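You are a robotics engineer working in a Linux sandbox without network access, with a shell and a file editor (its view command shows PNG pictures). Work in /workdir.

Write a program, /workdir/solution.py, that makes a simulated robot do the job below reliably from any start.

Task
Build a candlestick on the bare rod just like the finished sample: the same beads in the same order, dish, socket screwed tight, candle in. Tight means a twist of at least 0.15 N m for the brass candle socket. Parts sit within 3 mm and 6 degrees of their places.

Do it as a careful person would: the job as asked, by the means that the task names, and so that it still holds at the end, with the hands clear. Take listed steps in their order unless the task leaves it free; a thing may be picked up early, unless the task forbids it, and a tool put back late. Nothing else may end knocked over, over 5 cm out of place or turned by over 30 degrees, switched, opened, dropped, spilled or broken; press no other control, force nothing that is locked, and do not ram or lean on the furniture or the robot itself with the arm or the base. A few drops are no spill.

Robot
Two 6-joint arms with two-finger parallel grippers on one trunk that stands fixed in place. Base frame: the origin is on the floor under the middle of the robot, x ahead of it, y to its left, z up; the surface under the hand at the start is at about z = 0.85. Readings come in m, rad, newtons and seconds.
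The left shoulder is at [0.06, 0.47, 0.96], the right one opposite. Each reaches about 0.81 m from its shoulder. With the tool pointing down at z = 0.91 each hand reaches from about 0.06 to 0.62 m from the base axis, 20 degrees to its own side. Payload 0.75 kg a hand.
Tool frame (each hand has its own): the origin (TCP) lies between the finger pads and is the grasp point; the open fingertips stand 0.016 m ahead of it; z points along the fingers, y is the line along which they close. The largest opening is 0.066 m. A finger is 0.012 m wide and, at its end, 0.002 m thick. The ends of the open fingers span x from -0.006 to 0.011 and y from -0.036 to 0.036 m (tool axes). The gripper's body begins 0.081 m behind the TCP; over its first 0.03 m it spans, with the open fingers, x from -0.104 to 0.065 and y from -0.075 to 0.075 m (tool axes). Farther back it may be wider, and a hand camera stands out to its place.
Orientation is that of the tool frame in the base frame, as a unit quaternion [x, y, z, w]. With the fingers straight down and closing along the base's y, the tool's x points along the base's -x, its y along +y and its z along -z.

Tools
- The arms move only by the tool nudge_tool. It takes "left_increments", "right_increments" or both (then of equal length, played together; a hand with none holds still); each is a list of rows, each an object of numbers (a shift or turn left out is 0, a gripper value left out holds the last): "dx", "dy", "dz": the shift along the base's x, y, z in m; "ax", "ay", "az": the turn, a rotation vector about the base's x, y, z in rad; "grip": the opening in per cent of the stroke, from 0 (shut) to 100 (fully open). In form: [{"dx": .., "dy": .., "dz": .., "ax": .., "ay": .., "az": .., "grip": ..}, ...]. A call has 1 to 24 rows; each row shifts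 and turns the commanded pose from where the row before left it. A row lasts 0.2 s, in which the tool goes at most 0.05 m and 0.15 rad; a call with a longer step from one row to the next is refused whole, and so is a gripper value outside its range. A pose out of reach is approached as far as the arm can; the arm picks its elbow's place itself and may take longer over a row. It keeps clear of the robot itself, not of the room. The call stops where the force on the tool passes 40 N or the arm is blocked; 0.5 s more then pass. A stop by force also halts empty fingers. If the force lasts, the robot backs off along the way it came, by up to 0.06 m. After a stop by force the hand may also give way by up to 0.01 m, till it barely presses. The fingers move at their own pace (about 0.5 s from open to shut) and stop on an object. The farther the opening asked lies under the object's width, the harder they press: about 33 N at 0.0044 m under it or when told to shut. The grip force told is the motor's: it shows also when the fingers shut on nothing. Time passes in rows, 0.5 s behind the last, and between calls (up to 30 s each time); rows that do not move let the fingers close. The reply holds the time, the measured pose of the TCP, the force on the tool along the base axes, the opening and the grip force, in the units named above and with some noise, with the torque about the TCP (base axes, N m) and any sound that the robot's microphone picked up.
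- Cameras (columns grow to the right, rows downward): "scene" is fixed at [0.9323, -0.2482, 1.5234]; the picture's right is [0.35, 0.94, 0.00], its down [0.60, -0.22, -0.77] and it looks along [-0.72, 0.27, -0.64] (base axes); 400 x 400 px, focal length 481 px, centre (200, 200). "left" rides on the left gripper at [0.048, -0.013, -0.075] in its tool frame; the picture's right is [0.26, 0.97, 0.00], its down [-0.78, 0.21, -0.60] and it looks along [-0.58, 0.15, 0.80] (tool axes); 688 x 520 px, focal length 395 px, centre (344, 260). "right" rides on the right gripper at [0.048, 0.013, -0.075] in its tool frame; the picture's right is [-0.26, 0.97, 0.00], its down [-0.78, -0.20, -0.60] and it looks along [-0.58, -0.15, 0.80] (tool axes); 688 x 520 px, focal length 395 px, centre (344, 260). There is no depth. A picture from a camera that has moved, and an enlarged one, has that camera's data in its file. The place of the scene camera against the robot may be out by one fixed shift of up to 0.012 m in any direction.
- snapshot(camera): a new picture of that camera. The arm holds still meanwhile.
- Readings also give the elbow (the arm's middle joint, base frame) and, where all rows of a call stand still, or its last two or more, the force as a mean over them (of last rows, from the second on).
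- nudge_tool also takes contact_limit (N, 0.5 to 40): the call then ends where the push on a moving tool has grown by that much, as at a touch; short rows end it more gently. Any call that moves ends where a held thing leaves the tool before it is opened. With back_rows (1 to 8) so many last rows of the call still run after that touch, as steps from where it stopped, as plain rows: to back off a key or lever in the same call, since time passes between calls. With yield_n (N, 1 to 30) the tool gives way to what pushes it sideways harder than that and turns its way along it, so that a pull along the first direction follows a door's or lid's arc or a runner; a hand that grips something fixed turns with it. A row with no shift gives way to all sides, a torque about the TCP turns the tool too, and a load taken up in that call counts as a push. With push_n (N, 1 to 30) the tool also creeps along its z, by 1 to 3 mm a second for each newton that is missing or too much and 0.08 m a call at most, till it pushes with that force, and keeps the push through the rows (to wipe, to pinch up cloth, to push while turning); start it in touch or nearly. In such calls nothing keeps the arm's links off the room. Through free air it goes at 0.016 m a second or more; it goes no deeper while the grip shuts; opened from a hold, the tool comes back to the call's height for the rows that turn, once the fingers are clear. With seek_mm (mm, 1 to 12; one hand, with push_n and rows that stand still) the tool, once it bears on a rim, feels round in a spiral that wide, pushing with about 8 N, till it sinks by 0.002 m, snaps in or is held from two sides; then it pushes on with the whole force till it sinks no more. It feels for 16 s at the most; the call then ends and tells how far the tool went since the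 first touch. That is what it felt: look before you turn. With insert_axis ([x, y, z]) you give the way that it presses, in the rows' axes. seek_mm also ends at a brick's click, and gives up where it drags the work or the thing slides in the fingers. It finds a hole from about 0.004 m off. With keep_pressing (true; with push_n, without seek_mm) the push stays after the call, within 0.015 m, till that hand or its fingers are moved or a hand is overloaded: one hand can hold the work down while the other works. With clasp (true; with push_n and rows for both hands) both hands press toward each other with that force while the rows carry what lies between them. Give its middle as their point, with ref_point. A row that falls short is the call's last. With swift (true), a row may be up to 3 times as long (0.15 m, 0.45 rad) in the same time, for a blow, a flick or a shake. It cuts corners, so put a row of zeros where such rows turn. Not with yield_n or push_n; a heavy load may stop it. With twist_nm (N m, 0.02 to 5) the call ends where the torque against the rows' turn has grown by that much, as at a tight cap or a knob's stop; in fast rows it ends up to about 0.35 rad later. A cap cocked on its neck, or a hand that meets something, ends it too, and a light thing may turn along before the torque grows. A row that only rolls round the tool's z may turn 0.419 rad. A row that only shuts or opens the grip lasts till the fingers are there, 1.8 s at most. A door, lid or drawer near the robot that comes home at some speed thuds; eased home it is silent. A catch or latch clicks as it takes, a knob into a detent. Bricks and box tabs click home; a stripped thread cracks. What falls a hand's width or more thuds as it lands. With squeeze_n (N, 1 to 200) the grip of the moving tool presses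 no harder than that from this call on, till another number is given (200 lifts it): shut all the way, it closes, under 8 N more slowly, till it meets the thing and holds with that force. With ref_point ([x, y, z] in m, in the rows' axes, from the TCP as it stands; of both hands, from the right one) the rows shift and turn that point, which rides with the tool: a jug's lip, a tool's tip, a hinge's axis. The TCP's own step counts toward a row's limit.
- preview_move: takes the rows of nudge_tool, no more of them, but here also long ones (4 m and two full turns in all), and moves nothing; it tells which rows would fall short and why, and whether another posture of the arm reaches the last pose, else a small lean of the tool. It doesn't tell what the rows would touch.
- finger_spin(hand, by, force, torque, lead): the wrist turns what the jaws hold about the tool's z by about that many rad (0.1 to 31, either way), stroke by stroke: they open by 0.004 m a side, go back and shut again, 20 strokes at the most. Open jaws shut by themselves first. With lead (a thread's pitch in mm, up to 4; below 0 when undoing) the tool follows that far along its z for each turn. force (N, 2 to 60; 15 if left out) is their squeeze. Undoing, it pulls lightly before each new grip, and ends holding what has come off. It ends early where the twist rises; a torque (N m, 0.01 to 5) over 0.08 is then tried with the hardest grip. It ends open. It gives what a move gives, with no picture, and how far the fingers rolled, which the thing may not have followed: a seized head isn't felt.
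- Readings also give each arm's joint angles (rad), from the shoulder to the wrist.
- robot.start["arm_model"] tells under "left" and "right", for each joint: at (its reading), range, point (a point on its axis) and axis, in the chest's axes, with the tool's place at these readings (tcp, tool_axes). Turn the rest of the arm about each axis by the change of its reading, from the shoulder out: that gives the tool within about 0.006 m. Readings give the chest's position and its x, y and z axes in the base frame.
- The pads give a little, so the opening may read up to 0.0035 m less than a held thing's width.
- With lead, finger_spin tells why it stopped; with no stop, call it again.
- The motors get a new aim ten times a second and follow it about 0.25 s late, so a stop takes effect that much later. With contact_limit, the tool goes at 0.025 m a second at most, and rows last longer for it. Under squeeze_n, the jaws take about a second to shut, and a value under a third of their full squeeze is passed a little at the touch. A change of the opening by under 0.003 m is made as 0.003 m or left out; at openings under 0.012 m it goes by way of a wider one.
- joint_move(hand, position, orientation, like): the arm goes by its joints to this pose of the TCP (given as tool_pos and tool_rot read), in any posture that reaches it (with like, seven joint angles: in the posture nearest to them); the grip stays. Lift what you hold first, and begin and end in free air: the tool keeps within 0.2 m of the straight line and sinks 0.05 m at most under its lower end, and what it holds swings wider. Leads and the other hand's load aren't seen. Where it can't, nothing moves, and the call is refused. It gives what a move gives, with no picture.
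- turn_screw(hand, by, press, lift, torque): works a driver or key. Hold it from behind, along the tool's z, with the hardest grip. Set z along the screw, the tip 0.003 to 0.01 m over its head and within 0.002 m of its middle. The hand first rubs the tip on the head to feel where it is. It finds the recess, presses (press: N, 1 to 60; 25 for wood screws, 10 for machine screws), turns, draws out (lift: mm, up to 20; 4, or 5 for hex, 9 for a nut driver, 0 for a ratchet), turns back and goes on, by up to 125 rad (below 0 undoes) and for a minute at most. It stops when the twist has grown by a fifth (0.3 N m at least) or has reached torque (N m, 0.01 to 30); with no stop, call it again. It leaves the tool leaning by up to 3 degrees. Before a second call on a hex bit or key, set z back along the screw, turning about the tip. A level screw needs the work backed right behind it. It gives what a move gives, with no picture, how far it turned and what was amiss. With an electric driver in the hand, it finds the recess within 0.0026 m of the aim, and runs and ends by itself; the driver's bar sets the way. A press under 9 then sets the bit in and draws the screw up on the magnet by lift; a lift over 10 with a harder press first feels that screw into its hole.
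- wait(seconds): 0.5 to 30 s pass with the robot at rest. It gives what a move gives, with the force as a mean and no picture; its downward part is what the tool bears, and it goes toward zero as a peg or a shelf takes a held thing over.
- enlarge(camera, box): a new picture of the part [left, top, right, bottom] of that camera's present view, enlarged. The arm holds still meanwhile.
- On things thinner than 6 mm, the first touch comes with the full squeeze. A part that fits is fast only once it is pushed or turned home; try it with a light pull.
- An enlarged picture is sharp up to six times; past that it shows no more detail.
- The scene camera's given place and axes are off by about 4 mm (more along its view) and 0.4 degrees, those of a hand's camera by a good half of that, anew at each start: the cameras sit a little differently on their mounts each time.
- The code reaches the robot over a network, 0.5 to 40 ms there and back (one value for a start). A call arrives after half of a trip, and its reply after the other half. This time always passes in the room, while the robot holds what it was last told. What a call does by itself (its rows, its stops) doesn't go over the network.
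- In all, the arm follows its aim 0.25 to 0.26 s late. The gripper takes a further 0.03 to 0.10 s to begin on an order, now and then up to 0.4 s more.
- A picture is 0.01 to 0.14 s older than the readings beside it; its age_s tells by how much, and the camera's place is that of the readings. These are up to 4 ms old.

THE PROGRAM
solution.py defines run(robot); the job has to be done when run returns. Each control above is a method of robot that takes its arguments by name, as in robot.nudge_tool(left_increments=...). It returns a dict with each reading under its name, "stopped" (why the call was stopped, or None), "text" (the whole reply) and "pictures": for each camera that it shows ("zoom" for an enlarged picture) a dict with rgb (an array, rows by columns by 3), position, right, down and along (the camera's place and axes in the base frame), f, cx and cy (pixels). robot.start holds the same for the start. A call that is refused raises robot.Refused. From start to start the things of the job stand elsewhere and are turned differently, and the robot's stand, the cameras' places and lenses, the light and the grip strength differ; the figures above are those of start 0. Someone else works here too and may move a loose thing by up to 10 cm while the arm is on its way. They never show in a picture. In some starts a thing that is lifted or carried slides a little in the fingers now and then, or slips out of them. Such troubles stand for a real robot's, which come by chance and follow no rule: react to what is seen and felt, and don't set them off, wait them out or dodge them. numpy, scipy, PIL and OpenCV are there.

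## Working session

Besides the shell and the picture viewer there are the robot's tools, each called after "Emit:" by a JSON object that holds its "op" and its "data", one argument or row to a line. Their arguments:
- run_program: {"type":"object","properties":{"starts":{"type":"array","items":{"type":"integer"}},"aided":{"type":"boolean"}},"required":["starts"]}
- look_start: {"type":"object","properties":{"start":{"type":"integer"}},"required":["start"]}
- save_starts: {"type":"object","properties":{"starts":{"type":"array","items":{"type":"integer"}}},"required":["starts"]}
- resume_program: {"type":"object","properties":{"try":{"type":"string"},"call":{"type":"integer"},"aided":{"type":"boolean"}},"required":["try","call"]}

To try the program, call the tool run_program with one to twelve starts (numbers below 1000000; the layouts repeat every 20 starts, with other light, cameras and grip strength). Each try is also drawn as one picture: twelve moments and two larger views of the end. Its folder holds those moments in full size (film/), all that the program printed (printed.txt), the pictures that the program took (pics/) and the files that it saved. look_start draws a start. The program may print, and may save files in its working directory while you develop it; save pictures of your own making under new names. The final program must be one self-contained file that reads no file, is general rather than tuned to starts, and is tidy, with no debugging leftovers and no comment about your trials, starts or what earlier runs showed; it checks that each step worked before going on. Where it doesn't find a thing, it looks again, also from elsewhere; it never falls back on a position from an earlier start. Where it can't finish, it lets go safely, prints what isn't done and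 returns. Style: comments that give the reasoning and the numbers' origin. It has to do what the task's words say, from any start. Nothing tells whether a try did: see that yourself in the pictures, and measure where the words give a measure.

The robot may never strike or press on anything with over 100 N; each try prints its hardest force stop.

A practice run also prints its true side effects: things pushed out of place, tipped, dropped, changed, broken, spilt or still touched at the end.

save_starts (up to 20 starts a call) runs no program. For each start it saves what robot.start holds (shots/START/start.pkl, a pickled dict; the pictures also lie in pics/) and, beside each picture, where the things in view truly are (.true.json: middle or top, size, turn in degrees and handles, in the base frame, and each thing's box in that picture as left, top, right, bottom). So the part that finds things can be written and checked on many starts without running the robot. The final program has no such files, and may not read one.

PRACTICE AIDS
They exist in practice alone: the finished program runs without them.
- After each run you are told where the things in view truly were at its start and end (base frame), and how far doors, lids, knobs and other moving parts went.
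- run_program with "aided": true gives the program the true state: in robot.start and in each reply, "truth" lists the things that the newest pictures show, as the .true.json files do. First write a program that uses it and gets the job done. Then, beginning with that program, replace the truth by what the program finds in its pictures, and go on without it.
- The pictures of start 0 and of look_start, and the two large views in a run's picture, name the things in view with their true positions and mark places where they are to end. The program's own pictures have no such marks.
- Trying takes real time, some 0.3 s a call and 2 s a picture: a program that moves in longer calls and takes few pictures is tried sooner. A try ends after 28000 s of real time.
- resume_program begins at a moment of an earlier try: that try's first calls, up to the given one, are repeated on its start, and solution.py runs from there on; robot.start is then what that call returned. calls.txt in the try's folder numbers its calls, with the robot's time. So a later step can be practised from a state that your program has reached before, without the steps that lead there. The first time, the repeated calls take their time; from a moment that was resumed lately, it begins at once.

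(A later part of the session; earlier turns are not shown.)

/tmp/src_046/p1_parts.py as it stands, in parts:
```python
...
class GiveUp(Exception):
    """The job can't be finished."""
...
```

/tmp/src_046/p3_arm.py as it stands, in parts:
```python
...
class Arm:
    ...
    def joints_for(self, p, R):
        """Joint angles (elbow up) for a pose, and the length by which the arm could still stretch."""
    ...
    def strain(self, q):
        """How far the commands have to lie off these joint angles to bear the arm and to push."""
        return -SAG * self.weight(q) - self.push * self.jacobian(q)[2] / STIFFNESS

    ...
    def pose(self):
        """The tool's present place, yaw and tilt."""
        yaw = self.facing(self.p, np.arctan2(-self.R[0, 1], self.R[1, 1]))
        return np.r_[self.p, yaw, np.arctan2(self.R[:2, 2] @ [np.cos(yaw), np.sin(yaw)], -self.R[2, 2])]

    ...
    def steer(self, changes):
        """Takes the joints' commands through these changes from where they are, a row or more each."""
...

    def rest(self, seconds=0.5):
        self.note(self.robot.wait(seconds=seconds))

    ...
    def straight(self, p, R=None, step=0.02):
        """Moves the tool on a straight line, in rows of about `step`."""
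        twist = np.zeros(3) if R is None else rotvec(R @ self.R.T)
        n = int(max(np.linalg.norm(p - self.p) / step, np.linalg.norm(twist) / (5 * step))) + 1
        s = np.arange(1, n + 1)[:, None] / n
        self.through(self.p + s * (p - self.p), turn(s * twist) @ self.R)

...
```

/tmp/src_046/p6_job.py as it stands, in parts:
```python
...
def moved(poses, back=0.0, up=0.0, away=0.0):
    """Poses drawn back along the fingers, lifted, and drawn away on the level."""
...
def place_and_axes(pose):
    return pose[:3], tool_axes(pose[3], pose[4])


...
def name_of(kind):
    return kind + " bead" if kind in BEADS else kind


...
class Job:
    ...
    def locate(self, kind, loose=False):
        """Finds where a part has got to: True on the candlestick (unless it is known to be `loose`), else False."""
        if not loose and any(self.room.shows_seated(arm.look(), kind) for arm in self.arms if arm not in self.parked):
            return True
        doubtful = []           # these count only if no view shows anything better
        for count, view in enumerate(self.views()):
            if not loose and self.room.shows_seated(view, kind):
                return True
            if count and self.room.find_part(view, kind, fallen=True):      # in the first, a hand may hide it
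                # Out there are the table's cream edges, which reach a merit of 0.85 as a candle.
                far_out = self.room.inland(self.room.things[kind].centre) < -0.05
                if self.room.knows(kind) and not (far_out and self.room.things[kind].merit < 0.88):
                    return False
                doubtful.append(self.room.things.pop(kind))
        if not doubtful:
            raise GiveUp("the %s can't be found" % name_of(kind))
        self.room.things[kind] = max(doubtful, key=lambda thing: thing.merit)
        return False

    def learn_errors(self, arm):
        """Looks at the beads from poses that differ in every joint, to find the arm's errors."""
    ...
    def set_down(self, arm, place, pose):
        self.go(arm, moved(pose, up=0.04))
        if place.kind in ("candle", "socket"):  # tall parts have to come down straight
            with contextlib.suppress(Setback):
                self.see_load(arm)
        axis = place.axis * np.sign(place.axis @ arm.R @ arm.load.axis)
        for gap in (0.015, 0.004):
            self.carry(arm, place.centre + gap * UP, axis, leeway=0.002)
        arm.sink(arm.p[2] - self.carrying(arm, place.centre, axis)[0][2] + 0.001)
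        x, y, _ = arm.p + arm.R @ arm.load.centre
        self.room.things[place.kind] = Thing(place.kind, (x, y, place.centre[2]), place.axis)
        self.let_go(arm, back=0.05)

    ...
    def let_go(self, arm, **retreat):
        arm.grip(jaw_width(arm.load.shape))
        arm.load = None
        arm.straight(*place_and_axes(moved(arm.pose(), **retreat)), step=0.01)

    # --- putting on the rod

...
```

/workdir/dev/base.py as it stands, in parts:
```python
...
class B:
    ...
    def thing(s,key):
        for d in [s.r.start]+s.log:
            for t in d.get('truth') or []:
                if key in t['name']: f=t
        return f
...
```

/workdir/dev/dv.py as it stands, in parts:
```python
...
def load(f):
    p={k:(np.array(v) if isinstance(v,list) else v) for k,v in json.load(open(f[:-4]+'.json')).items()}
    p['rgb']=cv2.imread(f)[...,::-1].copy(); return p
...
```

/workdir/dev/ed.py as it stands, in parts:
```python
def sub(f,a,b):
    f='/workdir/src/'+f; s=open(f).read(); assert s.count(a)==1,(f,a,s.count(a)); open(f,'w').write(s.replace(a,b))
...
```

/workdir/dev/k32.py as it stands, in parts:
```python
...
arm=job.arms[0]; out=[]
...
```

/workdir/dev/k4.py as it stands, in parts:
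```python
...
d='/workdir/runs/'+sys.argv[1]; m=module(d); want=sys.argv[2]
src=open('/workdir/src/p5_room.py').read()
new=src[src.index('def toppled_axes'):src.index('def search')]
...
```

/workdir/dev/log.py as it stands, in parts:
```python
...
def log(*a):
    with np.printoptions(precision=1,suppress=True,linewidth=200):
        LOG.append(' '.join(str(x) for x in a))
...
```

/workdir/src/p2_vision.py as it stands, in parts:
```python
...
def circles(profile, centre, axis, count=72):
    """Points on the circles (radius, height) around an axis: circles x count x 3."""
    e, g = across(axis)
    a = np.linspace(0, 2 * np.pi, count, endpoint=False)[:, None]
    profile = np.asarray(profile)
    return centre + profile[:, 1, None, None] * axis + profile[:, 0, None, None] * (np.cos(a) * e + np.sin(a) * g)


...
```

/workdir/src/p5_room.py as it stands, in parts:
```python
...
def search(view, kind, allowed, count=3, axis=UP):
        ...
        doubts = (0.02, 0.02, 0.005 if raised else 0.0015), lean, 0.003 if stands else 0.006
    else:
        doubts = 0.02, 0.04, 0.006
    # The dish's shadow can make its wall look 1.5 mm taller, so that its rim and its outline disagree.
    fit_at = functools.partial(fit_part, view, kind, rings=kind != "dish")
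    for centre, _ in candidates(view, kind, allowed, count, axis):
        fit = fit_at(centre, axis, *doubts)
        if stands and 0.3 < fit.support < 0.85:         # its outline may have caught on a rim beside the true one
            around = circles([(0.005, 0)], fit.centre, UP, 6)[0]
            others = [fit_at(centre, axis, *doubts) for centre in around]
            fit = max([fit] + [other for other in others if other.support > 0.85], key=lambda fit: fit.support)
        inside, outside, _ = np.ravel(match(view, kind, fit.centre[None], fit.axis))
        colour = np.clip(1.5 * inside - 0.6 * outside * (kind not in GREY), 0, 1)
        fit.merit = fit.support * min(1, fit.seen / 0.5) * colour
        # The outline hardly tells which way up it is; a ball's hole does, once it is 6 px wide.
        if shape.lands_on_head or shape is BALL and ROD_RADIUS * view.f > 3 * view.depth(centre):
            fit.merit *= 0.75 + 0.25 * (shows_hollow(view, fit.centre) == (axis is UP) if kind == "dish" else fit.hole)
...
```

View /tmp/m.png

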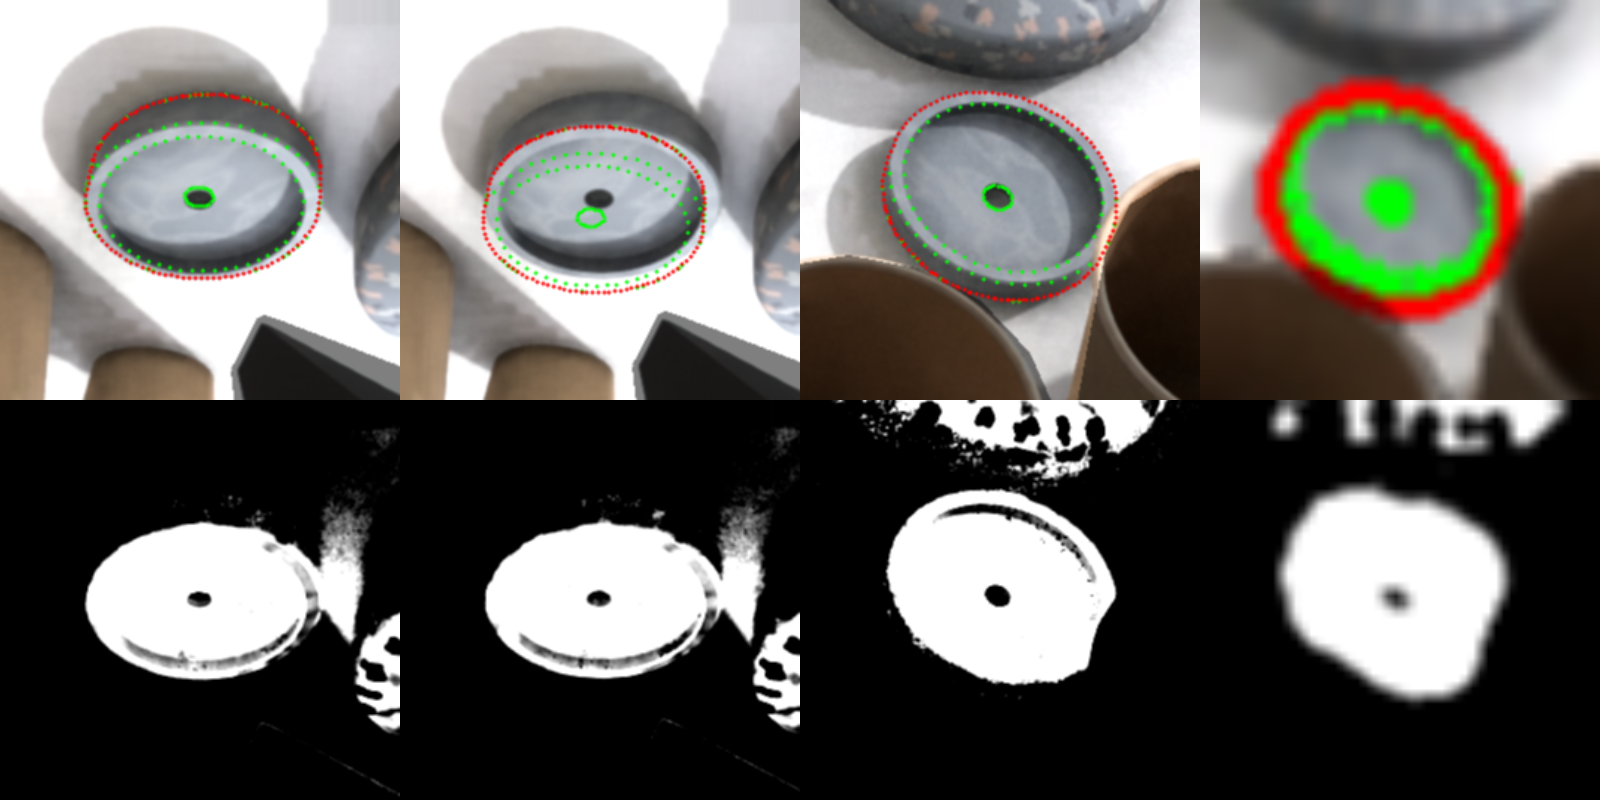

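```bash
cd /workdir && cp -r src /tmp/src_048 && python3 - <<'P'
import sys; sys.path.insert(0,'dev')
from ed import *
sub('p5_room.py','around = circles([(0.005, 0)], fit.centre, UP, 6)[0]','around = circles([(0.005, 0), (0.009, 0)], fit.centre, UP, 6).reshape(-1, 3)')
sub('p6_job.py','''        if not doubtful:
            raise GiveUp("the %s can't be found" % name_of(kind))
''','''        if not doubtful:
            # A place that was given up as an error may have been the right one, so it gets another chance.
            given_up = [thing for thing in self.room.missed if thing.kind == kind]
            self.room.missed = [thing for thing in self.room.missed if thing not in given_up]
            raise (Setback if given_up else GiveUp)("the %s can't be found" % name_of(kind))
''')
sub('p3_arm.py','''    def rest(self, seconds=0.5):
''','''    def relax(self):
        """Brings the shoulder's command back to where the joint is, so that the tool presses no more."""
        ahead = self.joints_for(*self.command)[0] - self.joints_for(*self.read)[0] - self.strain(self.q)
        self.lead[1] = 0
        self.steer(np.array([[0.5], [1]]) * -ahead * np.eye(6)[1])

    def rest(self, seconds=0.5):
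''')
sub('p6_job.py','''        x, y, _ = arm.p + arm.R @ arm.load.centre
        self.room.things[place.kind]''','''        arm.relax()             # or the fingers would drop on to the table as they open
        x, y, _ = arm.p + arm.R @ arm.load.centre
        self.room.things[place.kind]''')
P
OMP_NUM_THREADS=1 timeout 300 python3 dev/k32.py; cat dev/log.py dev/rec.py; ls dev | tr '\n' ' ' | cut -c1300-
```

```text
405_left 1.0 [522.2 141.7 854.1] merit 0.94 sup 0.94 seen 1.00 in 0.87 out 0.12 True
405_left -1.0 [522.5 142.2 854.1] merit 0.70 sup 0.94 seen 1.00 in 0.88 out 0.12 True
413_left 1.0 [522.3 141.6 854.1] merit 0.93 sup 0.93 seen 1.00 in 0.85 out 0.13 True
413_left -1.0 [522.6 142.  854.1] merit 0.70 sup 0.94 seen 1.00 in 0.85 out 0.13 True
377_zoom not shown
378_zoom 1.0 [520.6 142.2 854.1] merit 0.92 sup 0.92 seen 0.87 in 0.92 out 0.00 True
378_zoom -1.0 [520.3 142.5 854.1] merit 0.68 sup 0.91 seen 0.87 in 0.92 out 0.00 True
379_zoom not shown
380_zoom not shown
376_scene 1.0 [520.6 139.6 854.1] merit 0.99 sup 0.99 seen 0.66 in 0.96 out 0.00 True
376_scene -1.0 [520.5 139.7 854.1] merit 0.73 sup 0.97 seen 0.66 in 0.96 out 0.00 True


# ---- development only
LOG=[]
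def log(*a):
    with np.printoptions(precision=1,suppress=True,linewidth=200):
        LOG.append(' '.join(str(x) for x in a))
MISS={}
def log_misses(camera,own,miss):
    MISS[getattr(camera,'name','scene')]=np.linalg.norm(miss,axis=1)
def _st(self,n,a,centre,tilt):
    T=self.robot.truth; s,f=T.get('socket'),T.get('foot')
    e=a.p-at_socket(centre,a.pose()[3],tilt)[:3]
    log(n,e*1e3,'Fz %.0f T %.2f w %.1f'%(a.force[2],a.twist,a.width*1e3),*(() if s is None else (s['centre'],f['yaw'],f['tilt'],(s['yaw']-f['yaw'])%360)))
Job.st=_st


# ---- development only: records every call
import pickle as _pk
class Rec:
    def __init__(s,r):
        s._r=r; s.start=r.start; s.Refused=r.Refused; s.log=[]; s.truth={}; s.n=0; s._t(r.start); s.clock=0
    def _t(s,r):
        K={'teal':'teal','yellow':'yellow','green':'green','blue':'blue ball','purple':'purple','red':'red ring','pink':'pink','black':'black disc','orange':'orange','dish':'drip dish','socket':'socket','candle':'cream candle','foot':'candlestick foot','sample':'sample','block':'candle block'}
        for t in r.get('truth') or []:
            for k,n in K.items():
                if n in t['name'] and 'centre' in t: s.truth[k]=t
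            if 'cup' in t['name']: s.truth['cup%d'%round(t['centre'][1]*20)]=t
    def __getattr__(s,name):
        f=getattr(s._r,name)
        def g(**k):
            r=f(**k); s._t(r); s.n+=1; s.clock=r.get('clock',s.clock)
            d={a:b for a,b in r.items() if a!='pictures'}; d.update(call=name,args=k,n=s.n)
            if r.get('pictures'): d['pics']={c:{a:b for a,b in p.items() if a!='rgb'} for c,p in r['pictures'].items()}
            s.log.append(d); return r
        return g
    def save(s,**k): _pk.dump(dict(log=s.log,start=s.start,**k),open('log.pkl','wb'))
def _register():
    import sys,types
    m=types.ModuleType('sol'); m.__dict__.update(globals()); sys.modules['sol']=m
    for v in list(globals().values()):
        if isinstance(v,type) and v.__module__==__name__: v.__module__='sol'
def checkpoint(job,name):
    _register()
    class P(_pk.Pickler):
        def persistent_id(s,o): return 'robot' if isinstance(o,Rec) else None
    with open('ckpt_%s.pkl'%name,'wb') as f: P(f).dump((job,job.robot.n,job.robot.truth))
    log('CHECKPOINT',name,'call',job.robot.n)
def restore(robot,path):
    _register()
    class U(_pk.Unpickler):
        def persistent_load(s,o): return robot
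    job,robot.n,t=U(open(path,'rb')).load(); robot.truth={**t,**robot.truth}
    return job
```

```bash
cd /workdir && python3 - <<'P'
import sys; sys.path.insert(0,'dev')
from ed import *
sub('p6_job.py','''        arm.relax()             # or''','''        log("   down", arm.p * 1e3, arm.force)  #DEV
        arm.relax()             # or''')
sub('p6_job.py','''        x, y, _ = arm.p + arm.R @ arm.load.centre
        self.room.things[place.kind]''','''        log("   relaxed", arm.p * 1e3, arm.force)  #DEV
        x, y, _ = arm.p + arm.R @ arm.load.centre
        self.room.things[place.kind]''')
sub('p6_job.py','''        arm.load = None
        arm.straight(*place_and_axes(moved(arm.pose(), **retreat)), step=0.01)

    # --- putting''','''        log("   opened", arm.p * 1e3, arm.force)  #DEV
        arm.load = None
        arm.straight(*place_and_axes(moved(arm.pose(), **retreat)), step=0.01)

    # --- putting''')
P
sed "s/KINDS=(.*/KINDS=('dish','pink','candle','green','socket','teal','orange'); DROPS=1/" dev/e21.py > dev/e22.py; tail -1 dev/e22.py; dev/mk.sh dev/e22.py dev/e16.py
```

```text
Job.build=_build; KINDS=('dish','pink','candle','green','socket','teal','orange'); DROPS=1
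```

Emit:
{"op": "run_program", "data": {
  "starts": [1,3,4,6,8,9,10,12,13,15,17,19],
  "aided": true
}}

```text
start 1: the program ran to its end; ended at 381 s after 305 calls; force stops 0; side effects: stick candle is still touched; picture: runs/051_start1/film.png
truly, at the start (base frame, m): candlestick foot middle [0.335, 0.068, 0.939], turned -91.0 degrees; teal cone bead middle [0.429, -0.205, 0.86], turned -75.0 degrees; yellow ball bead middle [0.258, 0.221, 0.863], turned 102.0 degrees; purple ring bead middle [0.44, -0.031, 0.857], turned -84.0 degrees; pink drum bead middle [0.295, 0.29, 0.861], turned 147.0 degrees; black disc bead middle [0.288, -0.03, 0.856], turned -90.0 degrees; orange spindle bead middle [0.325, 0.162, 0.86], turned -95.0 degrees; green ball bead middle [0.378, -0.103, 0.863], turned -4.0 degrees; grey drip dish middle [0.433, 0.18, 0.855], turned -115.0 degrees; cream candle middle [0.282, -0.189, 0.89], turned 110.0 degrees; brass candle socket middle [0.332, -0.234, 0.865], turned 13.0 degrees; blue ball bead middle [0.356, -0.03, 0.863], turned -90.0 degrees; finished sample candlestick middle [0.419, 0.311, 0.98], turned -76.0 degrees; candle block middle [0.438, -0.12, 0.862], turned -90.0 degrees; red ring bead middle [0.452, 0.08, 0.857], turned -90.0 degrees; clean paper cup middle [0.55, 0.05, 0.892], turned -80.0 degrees
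truly, at the end (base frame, m): candlestick foot middle [0.335, 0.068, 0.939], turned -91.0 degrees; teal cone bead middle [0.429, -0.205, 0.86], turned -75.0 degrees; yellow ball bead middle [0.258, 0.221, 0.863], turned 102.0 degrees; purple ring bead middle [0.441, -0.032, 0.857], turned -84.0 degrees; pink drum bead middle [0.3, 0.276, 0.86], turned 66.0 degrees; black disc bead middle [0.288, -0.03, 0.856], turned -90.0 degrees; orange spindle bead middle [0.325, 0.162, 0.86], turned -95.0 degrees; green ball bead middle [0.378, -0.103, 0.863], turned -4.0 degrees; grey drip dish middle [0.3, -0.102, 0.855], turned -115.0 degrees; cream candle middle [0.22, -0.383, 1.128], turned -83.0 degrees; brass candle socket middle [0.332, -0.234, 0.865], turned 13.0 degrees; finished sample candlestick middle [0.419, 0.311, 0.98], turned -76.0 degrees; clean paper cup middle [0.54, 0.335, 0.892], turned -95.0 degrees; candle block middle [0.438, -0.12, 0.862], turned -90.0 degrees; clean paper cup middle [0.55, 0.24, 0.892], turned -40.0 degrees
truly, parts that move: scale tare button slides from 0 (shut) to 2 (open) mm: -0 at the start, -0 to -0 on the way, -0 at the end
Setback: it isn't where it was.
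Setback: it isn't where it was.
Setback: it isn't where it was.
Setback: there is no room to put it down.
Setback: there is no room to put it down.
Setback: there is no room to put it down.
Setback: there is no room to put it down.
Setback: there is no room to put it down.
Setback: there is no room to put it down.
Stopped: there is no room to put it down. Not done: beads, dish, socket, candle.
Setback: there is no room to put it down.
Setback: there is no room to put it down.
Setback: there is no room to put it down.

start 3: the program ran to its end; ended at 1319 s after 820 calls; force stops 0; side effects: none; picture: runs/051_start3/film.png
truly, at the start (base frame, m): candlestick foot middle [0.447, -0.078, 0.939], turned -95.0 degrees; teal cone bead middle [0.366, -0.271, 0.86], turned -92.0 degrees; yellow ball bead middle [0.405, 0.023, 0.863], turned -86.0 degrees; purple ring bead middle [0.546, -0.136, 0.857], turned -89.0 degrees; pink drum bead middle [0.383, 0.195, 0.861], turned -56.0 degrees; black disc bead middle [0.363, -0.181, 0.856], turned -87.0 degrees; orange spindle bead middle [0.382, 0.104, 0.86], turned 94.0 degrees; green ball bead middle [0.475, -0.38, 0.863], turned 102.0 degrees; grey drip dish middle [0.488, 0.035, 0.855], turned -103.0 degrees; cream candle middle [0.452, -0.246, 0.89], turned -72.0 degrees; brass candle socket middle [0.543, -0.413, 0.865], turned -52.0 degrees; blue ball bead middle [0.456, -0.18, 0.863], turned -90.0 degrees; finished sample candlestick middle [0.498, 0.14, 0.98], turned -87.0 degrees; candle block middle [0.538, -0.27, 0.862], turned -90.0 degrees; red ring bead middle [0.552, -0.07, 0.857], turned -90.0 degrees; clean paper cup middle [0.65, -0.1, 0.892], turned -80.0 degrees
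truly, at the end (base frame, m): candlestick foot middle [0.447, -0.078, 0.939], turned -95.0 degrees; teal cone bead middle [0.522, -0.349, 0.86], turned -29.0 degrees; yellow ball bead middle [0.405, 0.023, 0.863], turned -86.0 degrees; purple ring bead middle [0.546, -0.136, 0.857], turned -89.0 degrees; pink drum bead middle [0.399, 0.177, 0.861], turned -119.0 degrees; black disc bead middle [0.363, -0.181, 0.856], turned -87.0 degrees; orange spindle bead middle [0.399, 0.124, 0.86], turned 123.0 degrees; green ball bead middle [0.474, 0.051, 0.863], turned 165.0 degrees; grey drip dish middle [0.45, -0.3, 0.855], turned -38.0 degrees; cream candle middle [0.497, -0.278, 0.86], turned 18.0 degrees; brass candle socket middle [0.423, -0.225, 0.864], turned -30.0 degrees; blue ball bead middle [0.456, -0.18, 0.863], turned -90.0 degrees; finished sample candlestick middle [0.498, 0.14, 0.98], turned -87.0 degrees; candle block middle [0.538, -0.27, 0.862], turned -90.0 degrees
truly, parts that move: scale tare button slides from 0 (shut) to 2 (open) mm: -0 at the start, -0 to -0 on the way, -0 at the end
Setback: no hand can get at the candle.
Setback: it isn't where it was.
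Setback: it isn't where it was.
Setback: it isn't where it was.
Setback: it isn't where it was.
Setback: it isn't where it was.
Setback: it isn't where it was.
Setback: it isn't where it was.
Setback: it isn't where it was.
Setback: it isn't where it was.
Setback: it isn't where it was.
Setback: it isn't where it was.
Setback: it isn't where it was.
Setback: it isn't where it was.

start 4: the program ran to its end; ended at 1049 s after 774 calls; force stops 8, the hardest at 45 N; side effects: bead pink on the floor; picture: runs/051_start4/film.png
truly, at the start (base frame, m): candlestick foot middle [0.32, -0.03, 0.939], turned -97.0 degrees; teal cone bead middle [0.312, -0.348, 0.86], turned -11.0 degrees; yellow ball bead middle [0.274, 0.245, 0.863], turned 101.0 degrees; purple ring bead middle [0.471, -0.152, 0.857], turned -83.0 degrees; pink drum bead middle [0.379, 0.116, 0.861], turned 168.0 degrees; black disc bead middle [0.279, -0.136, 0.856], turned -93.0 degrees; orange spindle bead middle [0.292, 0.091, 0.86], turned -97.0 degrees; green ball bead middle [0.267, -0.213, 0.863], turned -6.0 degrees; grey drip dish middle [0.446, 0.101, 0.854], turned -4.0 degrees; cream candle middle [0.295, -0.274, 0.89], turned -43.0 degrees; brass candle socket middle [0.405, -0.297, 0.865], turned 151.0 degrees; blue ball bead middle [0.356, -0.13, 0.863], turned -90.0 degrees; finished sample candlestick middle [0.404, 0.215, 0.98], turned -75.0 degrees; red ring bead middle [0.452, -0.02, 0.857], turned -90.0 degrees; candle block middle [0.438, -0.22, 0.862], turned -90.0 degrees; clean paper cup middle [0.55, -0.05, 0.892], turned -80.0 degrees
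truly, at the end (base frame, m): candlestick foot middle [0.32, -0.03, 0.939], turned -97.0 degrees; teal cone bead middle [0.375, -0.153, 0.867], turned 13.0 degrees; yellow ball bead middle [0.274, 0.245, 0.863], turned 101.0 degrees; purple ring bead middle [0.471, -0.152, 0.857], turned -83.0 degrees; pink drum bead middle [0.486, 0.083, 0.011], turned -52.0 degrees; black disc bead middle [0.279, -0.136, 0.856], turned -93.0 degrees; orange spindle bead middle [0.292, 0.122, 0.86], turned -131.0 degrees; green ball bead middle [0.936, 0.051, 0.865], turned -54.0 degrees; grey drip dish middle [0.344, -0.125, 0.87], turned 152.0 degrees; cream candle middle [0.34, -0.042, 0.914], turned 12.0 degrees; brass candle socket middle [0.427, 0.1, 0.865], turned -111.0 degrees; finished sample candlestick middle [0.404, 0.215, 0.98], turned -75.0 degrees; candle block middle [0.438, -0.22, 0.862], turned -90.0 degrees; blue ball bead middle [0.325, -0.127, 0.863], turned -86.0 degrees; scale tare button middle [0.544, -0.285, 0.869], slid to -0.0 (shut 0.0, open 0.002); clean paper cup middle [0.54, 0.235, 0.892], turned -95.0 degrees
truly, parts that move: scale tare button slides from 0 (shut) to 2 (open) mm: -0 at the start, -0 to -0 on the way, -0 at the end
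Setback: it isn't where it was.
Setback: the fingers missed it.
Setback: the fingers missed it.
Setback: the fingers missed it.
Setback: the fingers missed it.
Setback: the fingers missed it.
Setback: the fingers missed it.
Setback: the fingers missed it.
Setback: it isn't where it was.
Setback: it isn't where it was.
Setback: things have been moved.
Setback: things have been moved.
Setback: stopped in row 4 (right hand): the force on the tool passed its limit at 41 N (the readings are from after the stop); the commanded pose is now the measured one.
Setback: stopped in row 6 (right hand): the force on the tool passed its limit at 40 N (the readings are from after the stop); the commanded pose is now the measured one.
Setback: stopped in row 4 (right hand): the force on the tool passed its limit at 45 N (the readings are from after the stop); the commanded pose is now the measured one.
Setback: stopped in row 5 (right hand): the force on the tool passed its limit at 41 N (the readings are from after the stop); the commanded pose is now the measured one.
Setback: stopped in row 5 (right hand): the force on the tool passed its limit at 43 N (the readings are from after the stop); the commanded pose is now the measured one.
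Setback: stopped in row 5 (right hand): the force on the tool passed its limit at 40 N (the readings are from after the stop); the commanded pose is now the measured one.
Stopped: stopped in row 5 (right hand): the force on the tool passed its limit at 40 N (the readings are from after the stop); the commanded pose is now the measured one. Not done: beads, dish, socket, candle.
Setback: stopped in row 4 (right hand): the force on the tool passed its limit at 42 N (the readings are from after the stop); the commanded pose is now the measured one.
Setback: stopped in row 3 (right hand): the force on the tool passed its limit at 43 N (the readings are from after the stop); the commanded pose is now the measured one.

start 6: the program ran to its end; ended at 1259 s after 810 calls; force stops 0; side effects: none; picture: runs/051_start6/film.png
truly, at the start (base frame, m): candlestick foot middle [0.445, 0.08, 0.939], turned -90.0 degrees; teal cone bead middle [0.427, -0.1, 0.86], turned 12.0 degrees; yellow ball bead middle [0.359, 0.053, 0.863], turned -134.0 degrees; purple ring bead middle [0.376, 0.204, 0.857], turned -1.0 degrees; pink drum bead middle [0.407, 0.274, 0.861], turned -7.0 degrees; black disc bead middle [0.397, -0.026, 0.856], turned -91.0 degrees; orange spindle bead middle [0.448, 0.189, 0.86], turned -75.0 degrees; green ball bead middle [0.544, -0.25, 0.863], turned -71.0 degrees; grey drip dish middle [0.534, 0.193, 0.855], turned -89.0 degrees; cream candle middle [0.398, -0.217, 0.89], turned 15.0 degrees; brass candle socket middle [0.428, -0.162, 0.865], turned 29.0 degrees; blue ball bead middle [0.456, -0.03, 0.863], turned -90.0 degrees; finished sample candlestick middle [0.509, 0.31, 0.98], turned -77.0 degrees; candle block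 middle [0.538, -0.12, 0.862], turned -90.0 degrees; red ring bead middle [0.552, 0.08, 0.857], turned -90.0 degrees; clean paper cup middle [0.64, 0.145, 0.892], turned -125.0 degrees
truly, at the end (base frame, m): candlestick foot middle [0.445, 0.08, 0.939], turned -90.0 degrees; teal cone bead middle [0.399, -0.123, 0.86], turned -8.0 degrees; yellow ball bead middle [0.359, 0.053, 0.863], turned -134.0 degrees; purple ring bead middle [0.376, 0.204, 0.857], turned -1.0 degrees; pink drum bead middle [0.424, 0.251, 0.86], turned 75.0 degrees; black disc bead middle [0.397, -0.026, 0.856], turned -91.0 degrees; orange spindle bead middle [0.446, 0.176, 0.86], turned -87.0 degrees; green ball bead middle [0.525, -0.197, 0.863], turned -67.0 degrees; grey drip dish middle [0.526, 0.202, 0.855], turned -79.0 degrees; cream candle middle [0.498, -0.016, 0.861], turned 68.0 degrees; brass candle socket middle [0.406, -0.2, 0.864], turned 144.0 degrees; finished sample candlestick middle [0.509, 0.31, 0.98], turned -77.0 degrees
truly, parts that move: scale tare button slides from 0 (shut) to 2 (open) mm: -0 at the start, -0 to -0 on the way, -0 at the end
Setback: no hand can get at the candle.
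Setback: it isn't where it was.
Setback: things have been moved.
Setback: it isn't where it was.
Setback: it isn't where it was.
Setback: it isn't where it was.
Setback: it isn't where it was.
Setback: it isn't where it was.
Setback: it isn't where it was.
Setback: it isn't where it was.
Setback: it isn't where it was.
Setback: it isn't where it was.
Setback: it isn't where it was.

start 8: the program ran to its end; ended at 834 s after 683 calls; force stops 0; side effects: clean cup was pushed out of place; picture: runs/051_start8/film.png
truly, at the start (base frame, m): candlestick foot middle [0.405, -0.032, 0.939], turned -95.0 degrees; teal cone bead middle [0.327, -0.287, 0.86], turned -30.0 degrees; yellow ball bead middle [0.317, 0.106, 0.863], turned -129.0 degrees; purple ring bead middle [0.474, -0.134, 0.857], turned -86.0 degrees; pink drum bead middle [0.318, 0.187, 0.861], turned -104.0 degrees; black disc bead middle [0.303, 0.014, 0.856], turned 1.0 degrees; orange spindle bead middle [0.406, 0.079, 0.86], turned -94.0 degrees; green ball bead middle [0.39, -0.384, 0.863], turned 0.0 degrees; grey drip dish middle [0.487, 0.076, 0.855], turned -82.0 degrees; cream candle middle [0.335, -0.168, 0.89], turned -72.0 degrees; brass candle socket middle [0.371, -0.222, 0.865], turned -99.0 degrees; finished sample candlestick middle [0.443, 0.188, 0.98], turned -83.0 degrees; blue ball bead middle [0.406, -0.13, 0.863], turned -90.0 degrees; red ring bead middle [0.502, -0.02, 0.857], turned -90.0 degrees; candle block middle [0.488, -0.22, 0.862], turned -90.0 degrees; clean paper cup middle [0.59, 0.235, 0.892], turned -95.0 degrees
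truly, at the end (base frame, m): candlestick foot middle [0.405, -0.032, 0.939], turned -95.0 degrees; teal cone bead middle [0.597, -0.006, 0.86], turned 118.0 degrees; yellow ball bead middle [0.317, 0.106, 0.863], turned -129.0 degrees; purple ring bead middle [0.474, -0.134, 0.857], turned -86.0 degrees; pink drum bead middle [0.423, -0.273, 0.861], turned -131.0 degrees; black disc bead middle [0.303, 0.014, 0.856], turned 1.0 degrees; orange spindle bead middle [0.323, 0.175, 0.86], turned -15.0 degrees; green ball bead middle [0.324, -0.174, 0.863], turned 35.0 degrees; grey drip dish middle [0.326, -0.099, 0.855], turned -109.0 degrees; cream candle middle [0.348, 0.053, 0.89], turned -39.0 degrees; brass candle socket middle [0.4, -0.199, 0.865], turned -173.0 degrees; finished sample candlestick middle [0.443, 0.188, 0.98], turned -83.0 degrees; blue ball bead middle [0.406, -0.13, 0.863], turned -90.0 degrees; candle block middle [0.488, -0.22, 0.862], turned -90.0 degrees
truly, parts that move: scale tare button slides from 0 (shut) to 2 (open) mm: -0 at the start, -0 to -0 on the way, -0 at the end
Setback: it isn't where it was.
Setback: no hand can get at the teal bead.
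Setback: the teal bead can't be found.
Setback: no hand can get at the teal bead.
Setback: the teal bead can't be found.
Setback: no hand can get at the teal bead.
Setback: the teal bead can't be found.
Setback: no hand can get at the teal bead.
Setback: the teal bead can't be found.
Setback: no hand can get at the teal bead.
Setback: the teal bead can't be found.
Setback: no hand can get at the teal bead.
Setback: the teal bead can't be found.

start 9: the program ran to its end; ended at 560 s after 439 calls; force stops 0; side effects: none; picture: runs/051_start9/film.png
truly, at the start (base frame, m): candlestick foot middle [0.303, 0.098, 0.939], turned 9.0 degrees; teal cone bead middle [0.36, -0.174, 0.86], turned -18.0 degrees; yellow ball bead middle [0.298, 0.207, 0.863], turned -8.0 degrees; purple ring bead middle [0.421, -0.015, 0.857], turned -65.0 degrees; pink drum bead middle [0.29, 0.326, 0.861], turned 28.0 degrees; black disc bead middle [0.278, -0.003, 0.856], turned -86.0 degrees; orange spindle bead middle [0.361, 0.201, 0.86], turned -97.0 degrees; green ball bead middle [0.278, -0.139, 0.863], turned -131.0 degrees; grey drip dish middle [0.438, 0.2, 0.855], turned -93.0 degrees; cream candle middle [0.277, -0.277, 0.89], turned 55.0 degrees; brass candle socket middle [0.334, -0.105, 0.865], turned -121.0 degrees; finished sample candlestick middle [0.405, 0.301, 0.98], turned -86.0 degrees; steel plate middle [0.583, -0.453, 0.864], turned -90.0 degrees; steel plate middle [0.583, -0.452, 0.86], turned -90.0 degrees; clean paper cup middle [0.54, 0.335, 0.892], turned -95.0 degrees; clean paper cup middle [0.55, 0.24, 0.892], turned -40.0 degrees
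truly, at the end (base frame, m): candlestick foot middle [0.303, 0.098, 0.939], turned 9.0 degrees; teal cone bead middle [0.353, -0.103, 0.86], turned 166.0 degrees; yellow ball bead middle [0.298, 0.207, 0.863], turned -8.0 degrees; purple ring bead middle [0.421, -0.015, 0.857], turned -65.0 degrees; pink drum bead middle [0.306, 0.297, 0.861], turned 102.0 degrees; black disc bead middle [0.275, 0.006, 0.856], turned -87.0 degrees; orange spindle bead middle [0.382, 0.199, 0.86], turned -84.0 degrees; green ball bead middle [0.434, 0.162, 0.869], turned -112.0 degrees; grey drip dish middle [0.438, 0.151, 0.855], turned -90.0 degrees; cream candle middle [0.303, -0.228, 0.86], turned 149.0 degrees; brass candle socket middle [0.219, 0.021, 0.06], turned 17.0 degrees; finished sample candlestick middle [0.405, 0.301, 0.98], turned -86.0 degrees; clean paper cup middle [0.54, 0.335, 0.892], turned -95.0 degrees; clean paper cup middle [0.55, 0.24, 0.892], turned -40.0 degrees; candle block middle [0.438, -0.12, 0.862], turned -90.0 degrees
truly, parts that move: scale tare button slides from 0 (shut) to 2 (open) mm: -0 at the start, -0 to -0 on the way, -0 at the end
Setback: it isn't where it was.
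Setback: it isn't where it was.

start 10: the program ran to its end; ended at 595 s after 461 calls; force stops 0; side effects: bead pink on the floor; picture: runs/051_start10/film.png
truly, at the start (base frame, m): candlestick foot middle [0.321, 0.027, 0.939], turned -89.0 degrees; teal cone bead middle [0.288, -0.163, 0.86], turned 77.0 degrees; yellow ball bead middle [0.279, 0.128, 0.863], turned -83.0 degrees; purple ring bead middle [0.442, -0.064, 0.857], turned -88.0 degrees; pink drum bead middle [0.278, 0.217, 0.861], turned -157.0 degrees; black disc bead middle [0.288, -0.09, 0.856], turned -96.0 degrees; orange spindle bead middle [0.357, 0.142, 0.86], turned -99.0 degrees; green ball bead middle [0.334, -0.334, 0.863], turned 164.0 degrees; grey drip dish middle [0.43, 0.116, 0.855], turned -82.0 degrees; cream candle middle [0.36, -0.239, 0.89], turned 130.0 degrees; brass candle socket middle [0.252, -0.248, 0.865], turned -173.0 degrees; finished sample candlestick middle [0.408, 0.247, 0.98], turned -93.0 degrees; blue ball bead middle [0.356, -0.08, 0.863], turned -90.0 degrees; candle block middle [0.438, -0.17, 0.862], turned -90.0 degrees; red ring bead middle [0.452, 0.03, 0.857], turned -90.0 degrees; clean paper cup middle [0.55, 0.19, 0.892], turned -40.0 degrees
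truly, at the end (base frame, m): candlestick foot middle [0.321, 0.027, 0.939], turned -89.0 degrees; teal cone bead middle [0.28, -0.149, 0.86], turned 65.0 degrees; yellow ball bead middle [0.279, 0.128, 0.863], turned -83.0 degrees; purple ring bead middle [0.442, -0.064, 0.857], turned -88.0 degrees; black disc bead middle [0.288, -0.09, 0.856], turned -96.0 degrees; orange spindle bead middle [0.354, 0.149, 0.86], turned -99.0 degrees; grey drip dish middle [0.431, 0.1, 0.855], turned -89.0 degrees; cream candle middle [0.355, -0.204, 0.86], turned -30.0 degrees; brass candle socket middle [0.338, 0.036, 0.889], turned -120.0 degrees; finished sample candlestick middle [0.408, 0.247, 0.98], turned -93.0 degrees; candle block middle [0.438, -0.17, 0.862], turned -90.0 degrees; clean paper cup middle [0.54, 0.285, 0.892], turned -95.0 degrees; blue ball bead middle [0.356, -0.08, 0.863], turned -90.0 degrees; scale tare button middle [0.544, -0.235, 0.869], slid to -0.0 (shut 0.0, open 0.002)
truly, parts that move: scale tare button slides from 0 (shut) to 2 (open) mm: -0 at the start, -0 to -0 on the way, -0 at the end
Setback: it isn't where it was.

start 12: the program ran to its end; ended at 983 s after 771 calls; force stops 0; side effects: none; picture: runs/051_start12/film.png
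truly, at the start (base frame, m): candlestick foot middle [0.338, -0.023, 0.939], turned -91.0 degrees; teal cone bead middle [0.295, -0.207, 0.86], turned 75.0 degrees; yellow ball bead middle [0.242, -0.06, 0.863], turned -91.0 degrees; purple ring bead middle [0.442, -0.136, 0.857], turned -89.0 degrees; pink drum bead middle [0.282, 0.209, 0.861], turned -26.0 degrees; black disc bead middle [0.278, -0.131, 0.856], turned -95.0 degrees; orange spindle bead middle [0.272, 0.125, 0.86], turned -58.0 degrees; green ball bead middle [0.363, -0.241, 0.863], turned -29.0 degrees; grey drip dish middle [0.377, 0.089, 0.854], turned -58.0 degrees; cream candle middle [0.345, -0.358, 0.89], turned 115.0 degrees; brass candle socket middle [0.448, -0.335, 0.865], turned 158.0 degrees; blue ball bead middle [0.356, -0.13, 0.863], turned -90.0 degrees; finished sample candlestick middle [0.41, 0.208, 0.98], turned -75.0 degrees; red ring bead middle [0.452, -0.02, 0.857], turned -90.0 degrees; candle block middle [0.438, -0.22, 0.862], turned -90.0 degrees; clean paper cup middle [0.54, 0.045, 0.892], turned -125.0 degrees
truly, at the end (base frame, m): candlestick foot middle [0.338, -0.023, 0.939], turned -91.0 degrees; teal cone bead middle [0.346, -0.328, 0.86], turned -39.0 degrees; yellow ball bead middle [0.242, -0.06, 0.863], turned -91.0 degrees; purple ring bead middle [0.442, -0.136, 0.857], turned -89.0 degrees; pink drum bead middle [0.422, 0.072, 0.861], turned 45.0 degrees; black disc bead middle [0.278, -0.131, 0.856], turned -95.0 degrees; orange spindle bead middle [0.298, 0.123, 0.86], turned -22.0 degrees; green ball bead middle [0.371, -0.253, 0.863], turned -31.0 degrees; grey drip dish middle [0.523, -0.054, 0.854], turned 7.0 degrees; cream candle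 middle [0.374, 0.122, 0.89], turned -175.0 degrees; brass candle socket middle [0.421, -0.328, 0.864], turned 90.0 degrees; finished sample candlestick middle [0.41, 0.208, 0.98], turned -75.0 degrees; candle block middle [0.438, -0.22, 0.862], turned -90.0 degrees; blue ball bead middle [0.356, -0.13, 0.863], turned -90.0 degrees; scale tare button middle [0.544, -0.285, 0.869], slid to -0.0 (shut 0.0, open 0.002); clean paper cup middle [0.54, 0.235, 0.892], turned -95.0 degrees
truly, parts that move: scale tare button slides from 0 (shut) to 2 (open) mm: -0 at the start, -0 to -0 on the way, -0 at the end
Setback: no hand can get at the dish.
Setback: the dish can't be found.
Setback: no hand can get at the dish.
Setback: the dish can't be found.
Setback: no hand can get at the dish.
Setback: the dish can't be found.
Setback: no hand can get at the dish.
Setback: the dish can't be found.
Setback: no hand can get at the dish.
Setback: the dish can't be found.
Setback: no hand can get at the dish.
Setback: the dish can't be found.
Setback: it isn't where it was.
Setback: it isn't where it was.

start 13: the program ran to its end; ended at 593 s after 504 calls; force stops 0; side effects: none; picture: runs/051_start13/film.png
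truly, at the start (base frame, m): candlestick foot middle [0.318, -0.067, 0.939], turned -21.0 degrees; teal cone bead middle [0.291, -0.279, 0.86], turned -17.0 degrees; yellow ball bead middle [0.304, 0.15, 0.863], turned 85.0 degrees; purple ring bead middle [0.444, -0.139, 0.857], turned -80.0 degrees; pink drum bead middle [0.282, 0.061, 0.861], turned 72.0 degrees; black disc bead middle [0.269, -0.18, 0.856], turned -85.0 degrees; orange spindle bead middle [0.352, 0.042, 0.86], turned -88.0 degrees; green ball bead middle [0.414, -0.363, 0.863], turned 61.0 degrees; grey drip dish middle [0.444, 0.014, 0.855], turned -88.0 degrees; cream candle middle [0.256, -0.374, 0.89], turned -108.0 degrees; brass candle socket middle [0.378, -0.297, 0.865], turned 139.0 degrees; blue ball bead middle [0.356, -0.18, 0.863], turned -90.0 degrees; finished sample candlestick middle [0.416, 0.147, 0.98], turned -79.0 degrees; candle block middle [0.438, -0.27, 0.862], turned -90.0 degrees; red ring bead middle [0.452, -0.07, 0.857], turned -90.0 degrees; clean paper cup middle [0.55, -0.1, 0.892], turned -80.0 degrees
truly, at the end (base frame, m): candlestick foot middle [0.318, -0.067, 0.939], turned -21.0 degrees; teal cone bead middle [0.27, -0.251, 0.86], turned -11.0 degrees; yellow ball bead middle [0.304, 0.15, 0.863], turned 85.0 degrees; purple ring bead middle [0.444, -0.139, 0.857], turned -80.0 degrees; pink drum bead middle [0.316, -0.088, 0.884], turned 68.0 degrees; black disc bead middle [0.269, -0.18, 0.856], turned -85.0 degrees; orange spindle bead middle [0.296, 0.025, 0.86], turned -156.0 degrees; green ball bead middle [0.298, 0.098, 0.863], turned 59.0 degrees; grey drip dish middle [0.422, 0.025, 0.855], turned -126.0 degrees; cream candle middle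 [0.271, -0.353, 0.861], turned -30.0 degrees; brass candle socket middle [0.37, -0.252, 0.865], turned 145.0 degrees; blue ball bead middle [0.356, -0.18, 0.863], turned -90.0 degrees; candle block middle [0.438, -0.27, 0.862], turned -90.0 degrees; finished sample candlestick middle [0.416, 0.147, 0.98], turned -79.0 degrees; scale tare button middle [0.544, -0.335, 0.869], slid to -0.0 (shut 0.0, open 0.002)
truly, parts that move: scale tare button slides from 0 (shut) to 2 (open) mm: -0 at the start, -0 to -0 on the way, -0 at the end
Setback: it isn't where it was.
Setback: it isn't where it was.

start 15: the program ran to its end; ended at 579 s after 488 calls; force stops 0; side effects: bead green on the floor; picture: runs/051_start15/film.png
truly, at the start (base frame, m): candlestick foot middle [0.346, -0.037, 0.939], turned -90.0 degrees; teal cone bead middle [0.359, -0.215, 0.86], turned -2.0 degrees; yellow ball bead middle [0.242, 0.091, 0.863], turned -104.0 degrees; purple ring bead middle [0.444, -0.11, 0.857], turned -88.0 degrees; pink drum bead middle [0.271, 0.176, 0.861], turned -119.0 degrees; black disc bead middle [0.25, -0.006, 0.856], turned 87.0 degrees; orange spindle bead middle [0.309, 0.096, 0.86], turned -83.0 degrees; green ball bead middle [0.287, -0.203, 0.863], turned 97.0 degrees; grey drip dish middle [0.409, 0.089, 0.855], turned -110.0 degrees; cream candle middle [0.268, -0.148, 0.89], turned -34.0 degrees; brass candle socket middle [0.339, -0.333, 0.865], turned 165.0 degrees; finished sample candlestick middle [0.38, 0.207, 0.98], turned -73.0 degrees; blue ball bead middle [0.356, -0.13, 0.863], turned -90.0 degrees; candle block middle [0.438, -0.22, 0.862], turned -90.0 degrees; red ring bead middle [0.452,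 -0.02, 0.857], turned -90.0 degrees; clean paper cup middle [0.54, 0.045, 0.892], turned -125.0 degrees
truly, at the end (base frame, m): candlestick foot middle [0.346, -0.037, 0.939], turned -90.0 degrees; teal cone bead middle [0.341, -0.203, 0.86], turned 2.0 degrees; yellow ball bead middle [0.242, 0.091, 0.863], turned -104.0 degrees; purple ring bead middle [0.444, -0.11, 0.857], turned -88.0 degrees; pink drum bead middle [0.292, 0.173, 0.861], turned -122.0 degrees; black disc bead middle [0.25, -0.006, 0.856], turned 87.0 degrees; orange spindle bead middle [0.316, 0.098, 0.86], turned -89.0 degrees; green ball bead middle [0.214, -0.123, 0.013], turned 10.0 degrees; grey drip dish middle [0.394, 0.074, 0.855], turned -136.0 degrees; cream candle middle [0.268, -0.101, 0.89], turned -34.0 degrees; brass candle socket middle [0.343, -0.303, 0.864], turned 150.0 degrees; finished sample candlestick middle [0.38, 0.207, 0.98], turned -73.0 degrees; candle block middle [0.438, -0.22, 0.862], turned -90.0 degrees; blue ball bead middle [0.356, -0.13, 0.863], turned -90.0 degrees; scale tare button middle [0.544, -0.285, 0.869], slid to -0.0 (shut 0.0, open 0.002); clean paper cup middle [0.54, 0.235, 0.892], turned -95.0 degrees
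truly, parts that move: scale tare button slides from 0 (shut) to 2 (open) mm: -0 at the start, -0 to -0 on the way, -0 at the end
Setback: it isn't where it was.

start 17: the program ran to its end; ended at 597 s after 464 calls; force stops 0; side effects: none; picture: runs/051_start17/film.png
truly, at the start (base frame, m): candlestick foot middle [0.376, 0.094, 0.939], turned 89.0 degrees; teal cone bead middle [0.358, -0.105, 0.86], turned -67.0 degrees; yellow ball bead middle [0.317, 0.211, 0.863], turned -112.0 degrees; purple ring bead middle [0.509, -0.022, 0.857], turned -74.0 degrees; pink drum bead middle [0.306, 0.324, 0.861], turned 164.0 degrees; black disc bead middle [0.332, -0.03, 0.856], turned -95.0 degrees; orange spindle bead middle [0.406, 0.194, 0.86], turned -94.0 degrees; green ball bead middle [0.343, -0.216, 0.863], turned 17.0 degrees; grey drip dish middle [0.485, 0.174, 0.855], turned -91.0 degrees; cream candle middle [0.515, -0.215, 0.89], turned 115.0 degrees; brass candle socket middle [0.429, -0.182, 0.865], turned -13.0 degrees; blue ball bead middle [0.406, -0.03, 0.863], turned -90.0 degrees; candle block middle [0.488, -0.12, 0.862], turned -90.0 degrees; finished sample candlestick middle [0.464, 0.295, 0.98], turned -81.0 degrees; red ring bead middle [0.502, 0.08, 0.857], turned -90.0 degrees; clean paper cup middle [0.6, 0.05, 0.892], turned -80.0 degrees
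truly, at the end (base frame, m): 
truly, parts that move: scale tare button slides from 0 (shut) to 2 (open) mm: -0 at the start, -0 to -0 on the way, -0 at the end
Setback: it isn't where it was.

start 19: the program ran to its end; ended at 663 s after 527 calls; force stops 0; side effects: none; picture: runs/051_start19/film.png
truly, at the start (base frame, m): candlestick foot middle [0.348, -0.032, 0.939], turned -92.0 degrees; teal cone bead middle [0.276, -0.201, 0.86], turned 87.0 degrees; yellow ball bead middle [0.258, -0.059, 0.863], turned 117.0 degrees; purple ring bead middle [0.455, -0.107, 0.857], turned -76.0 degrees; pink drum bead middle [0.285, 0.213, 0.861], turned 118.0 degrees; black disc bead middle [0.288, -0.13, 0.856], turned -90.0 degrees; orange spindle bead middle [0.308, 0.079, 0.86], turned 11.0 degrees; green ball bead middle [0.449, -0.302, 0.863], turned 57.0 degrees; grey drip dish middle [0.407, 0.075, 0.855], turned -83.0 degrees; cream candle middle [0.38, -0.21, 0.896], turned -120.0 degrees; brass candle socket middle [0.345, -0.381, 0.865], turned -85.0 degrees; blue ball bead middle [0.356, -0.13, 0.863], turned -90.0 degrees; candle block middle [0.38, -0.21, 0.862], turned -120.0 degrees; finished sample candlestick middle [0.415, 0.209, 0.98], turned -69.0 degrees; red ring bead middle [0.452, -0.02, 0.857], turned -90.0 degrees; clean paper cup middle [0.54, 0.045, 0.892], turned -125.0 degrees
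truly, at the end (base frame, m): candlestick foot middle [0.348, -0.032, 0.939], turned -92.0 degrees; teal cone bead middle [0.294, -0.2, 0.86], turned 78.0 degrees; yellow ball bead middle [0.258, -0.059, 0.863], turned 117.0 degrees; purple ring bead middle [0.455, -0.107, 0.857], turned -76.0 degrees; pink drum bead middle [0.394, -0.322, 0.861], turned 128.0 degrees; black disc bead middle [0.269, -0.148, 0.856], turned -120.0 degrees; orange spindle bead middle [0.293, 0.076, 0.86], turned 162.0 degrees; green ball bead middle [0.444, -0.273, 0.863], turned 125.0 degrees; grey drip dish middle [0.318, -0.274, 0.855], turned -93.0 degrees; cream candle middle [0.34, 0.125, 0.89], turned -60.0 degrees; brass candle socket middle [0.293, 0.15, 0.865], turned -23.0 degrees; finished sample candlestick middle [0.415, 0.209, 0.98], turned -69.0 degrees; candle block middle [0.38, -0.211, 0.862], turned -120.0 degrees; blue ball bead middle [0.361, -0.166, 0.863], turned -84.0 degrees; scale tare button middle [0.544, -0.285, 0.869], slid to -0.0 (shut 0.0, open 0.002); clean paper cup middle [0.54, 0.235, 0.892], turned -95.0 degrees
truly, parts that move: scale tare button slides from 0 (shut) to 2 (open) mm: -0 at the start, -0 to -0 on the way, -0 at the end
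Setback: it isn't where it was.
Setback: it isn't where it was.
Setback: it isn't where it was.
```

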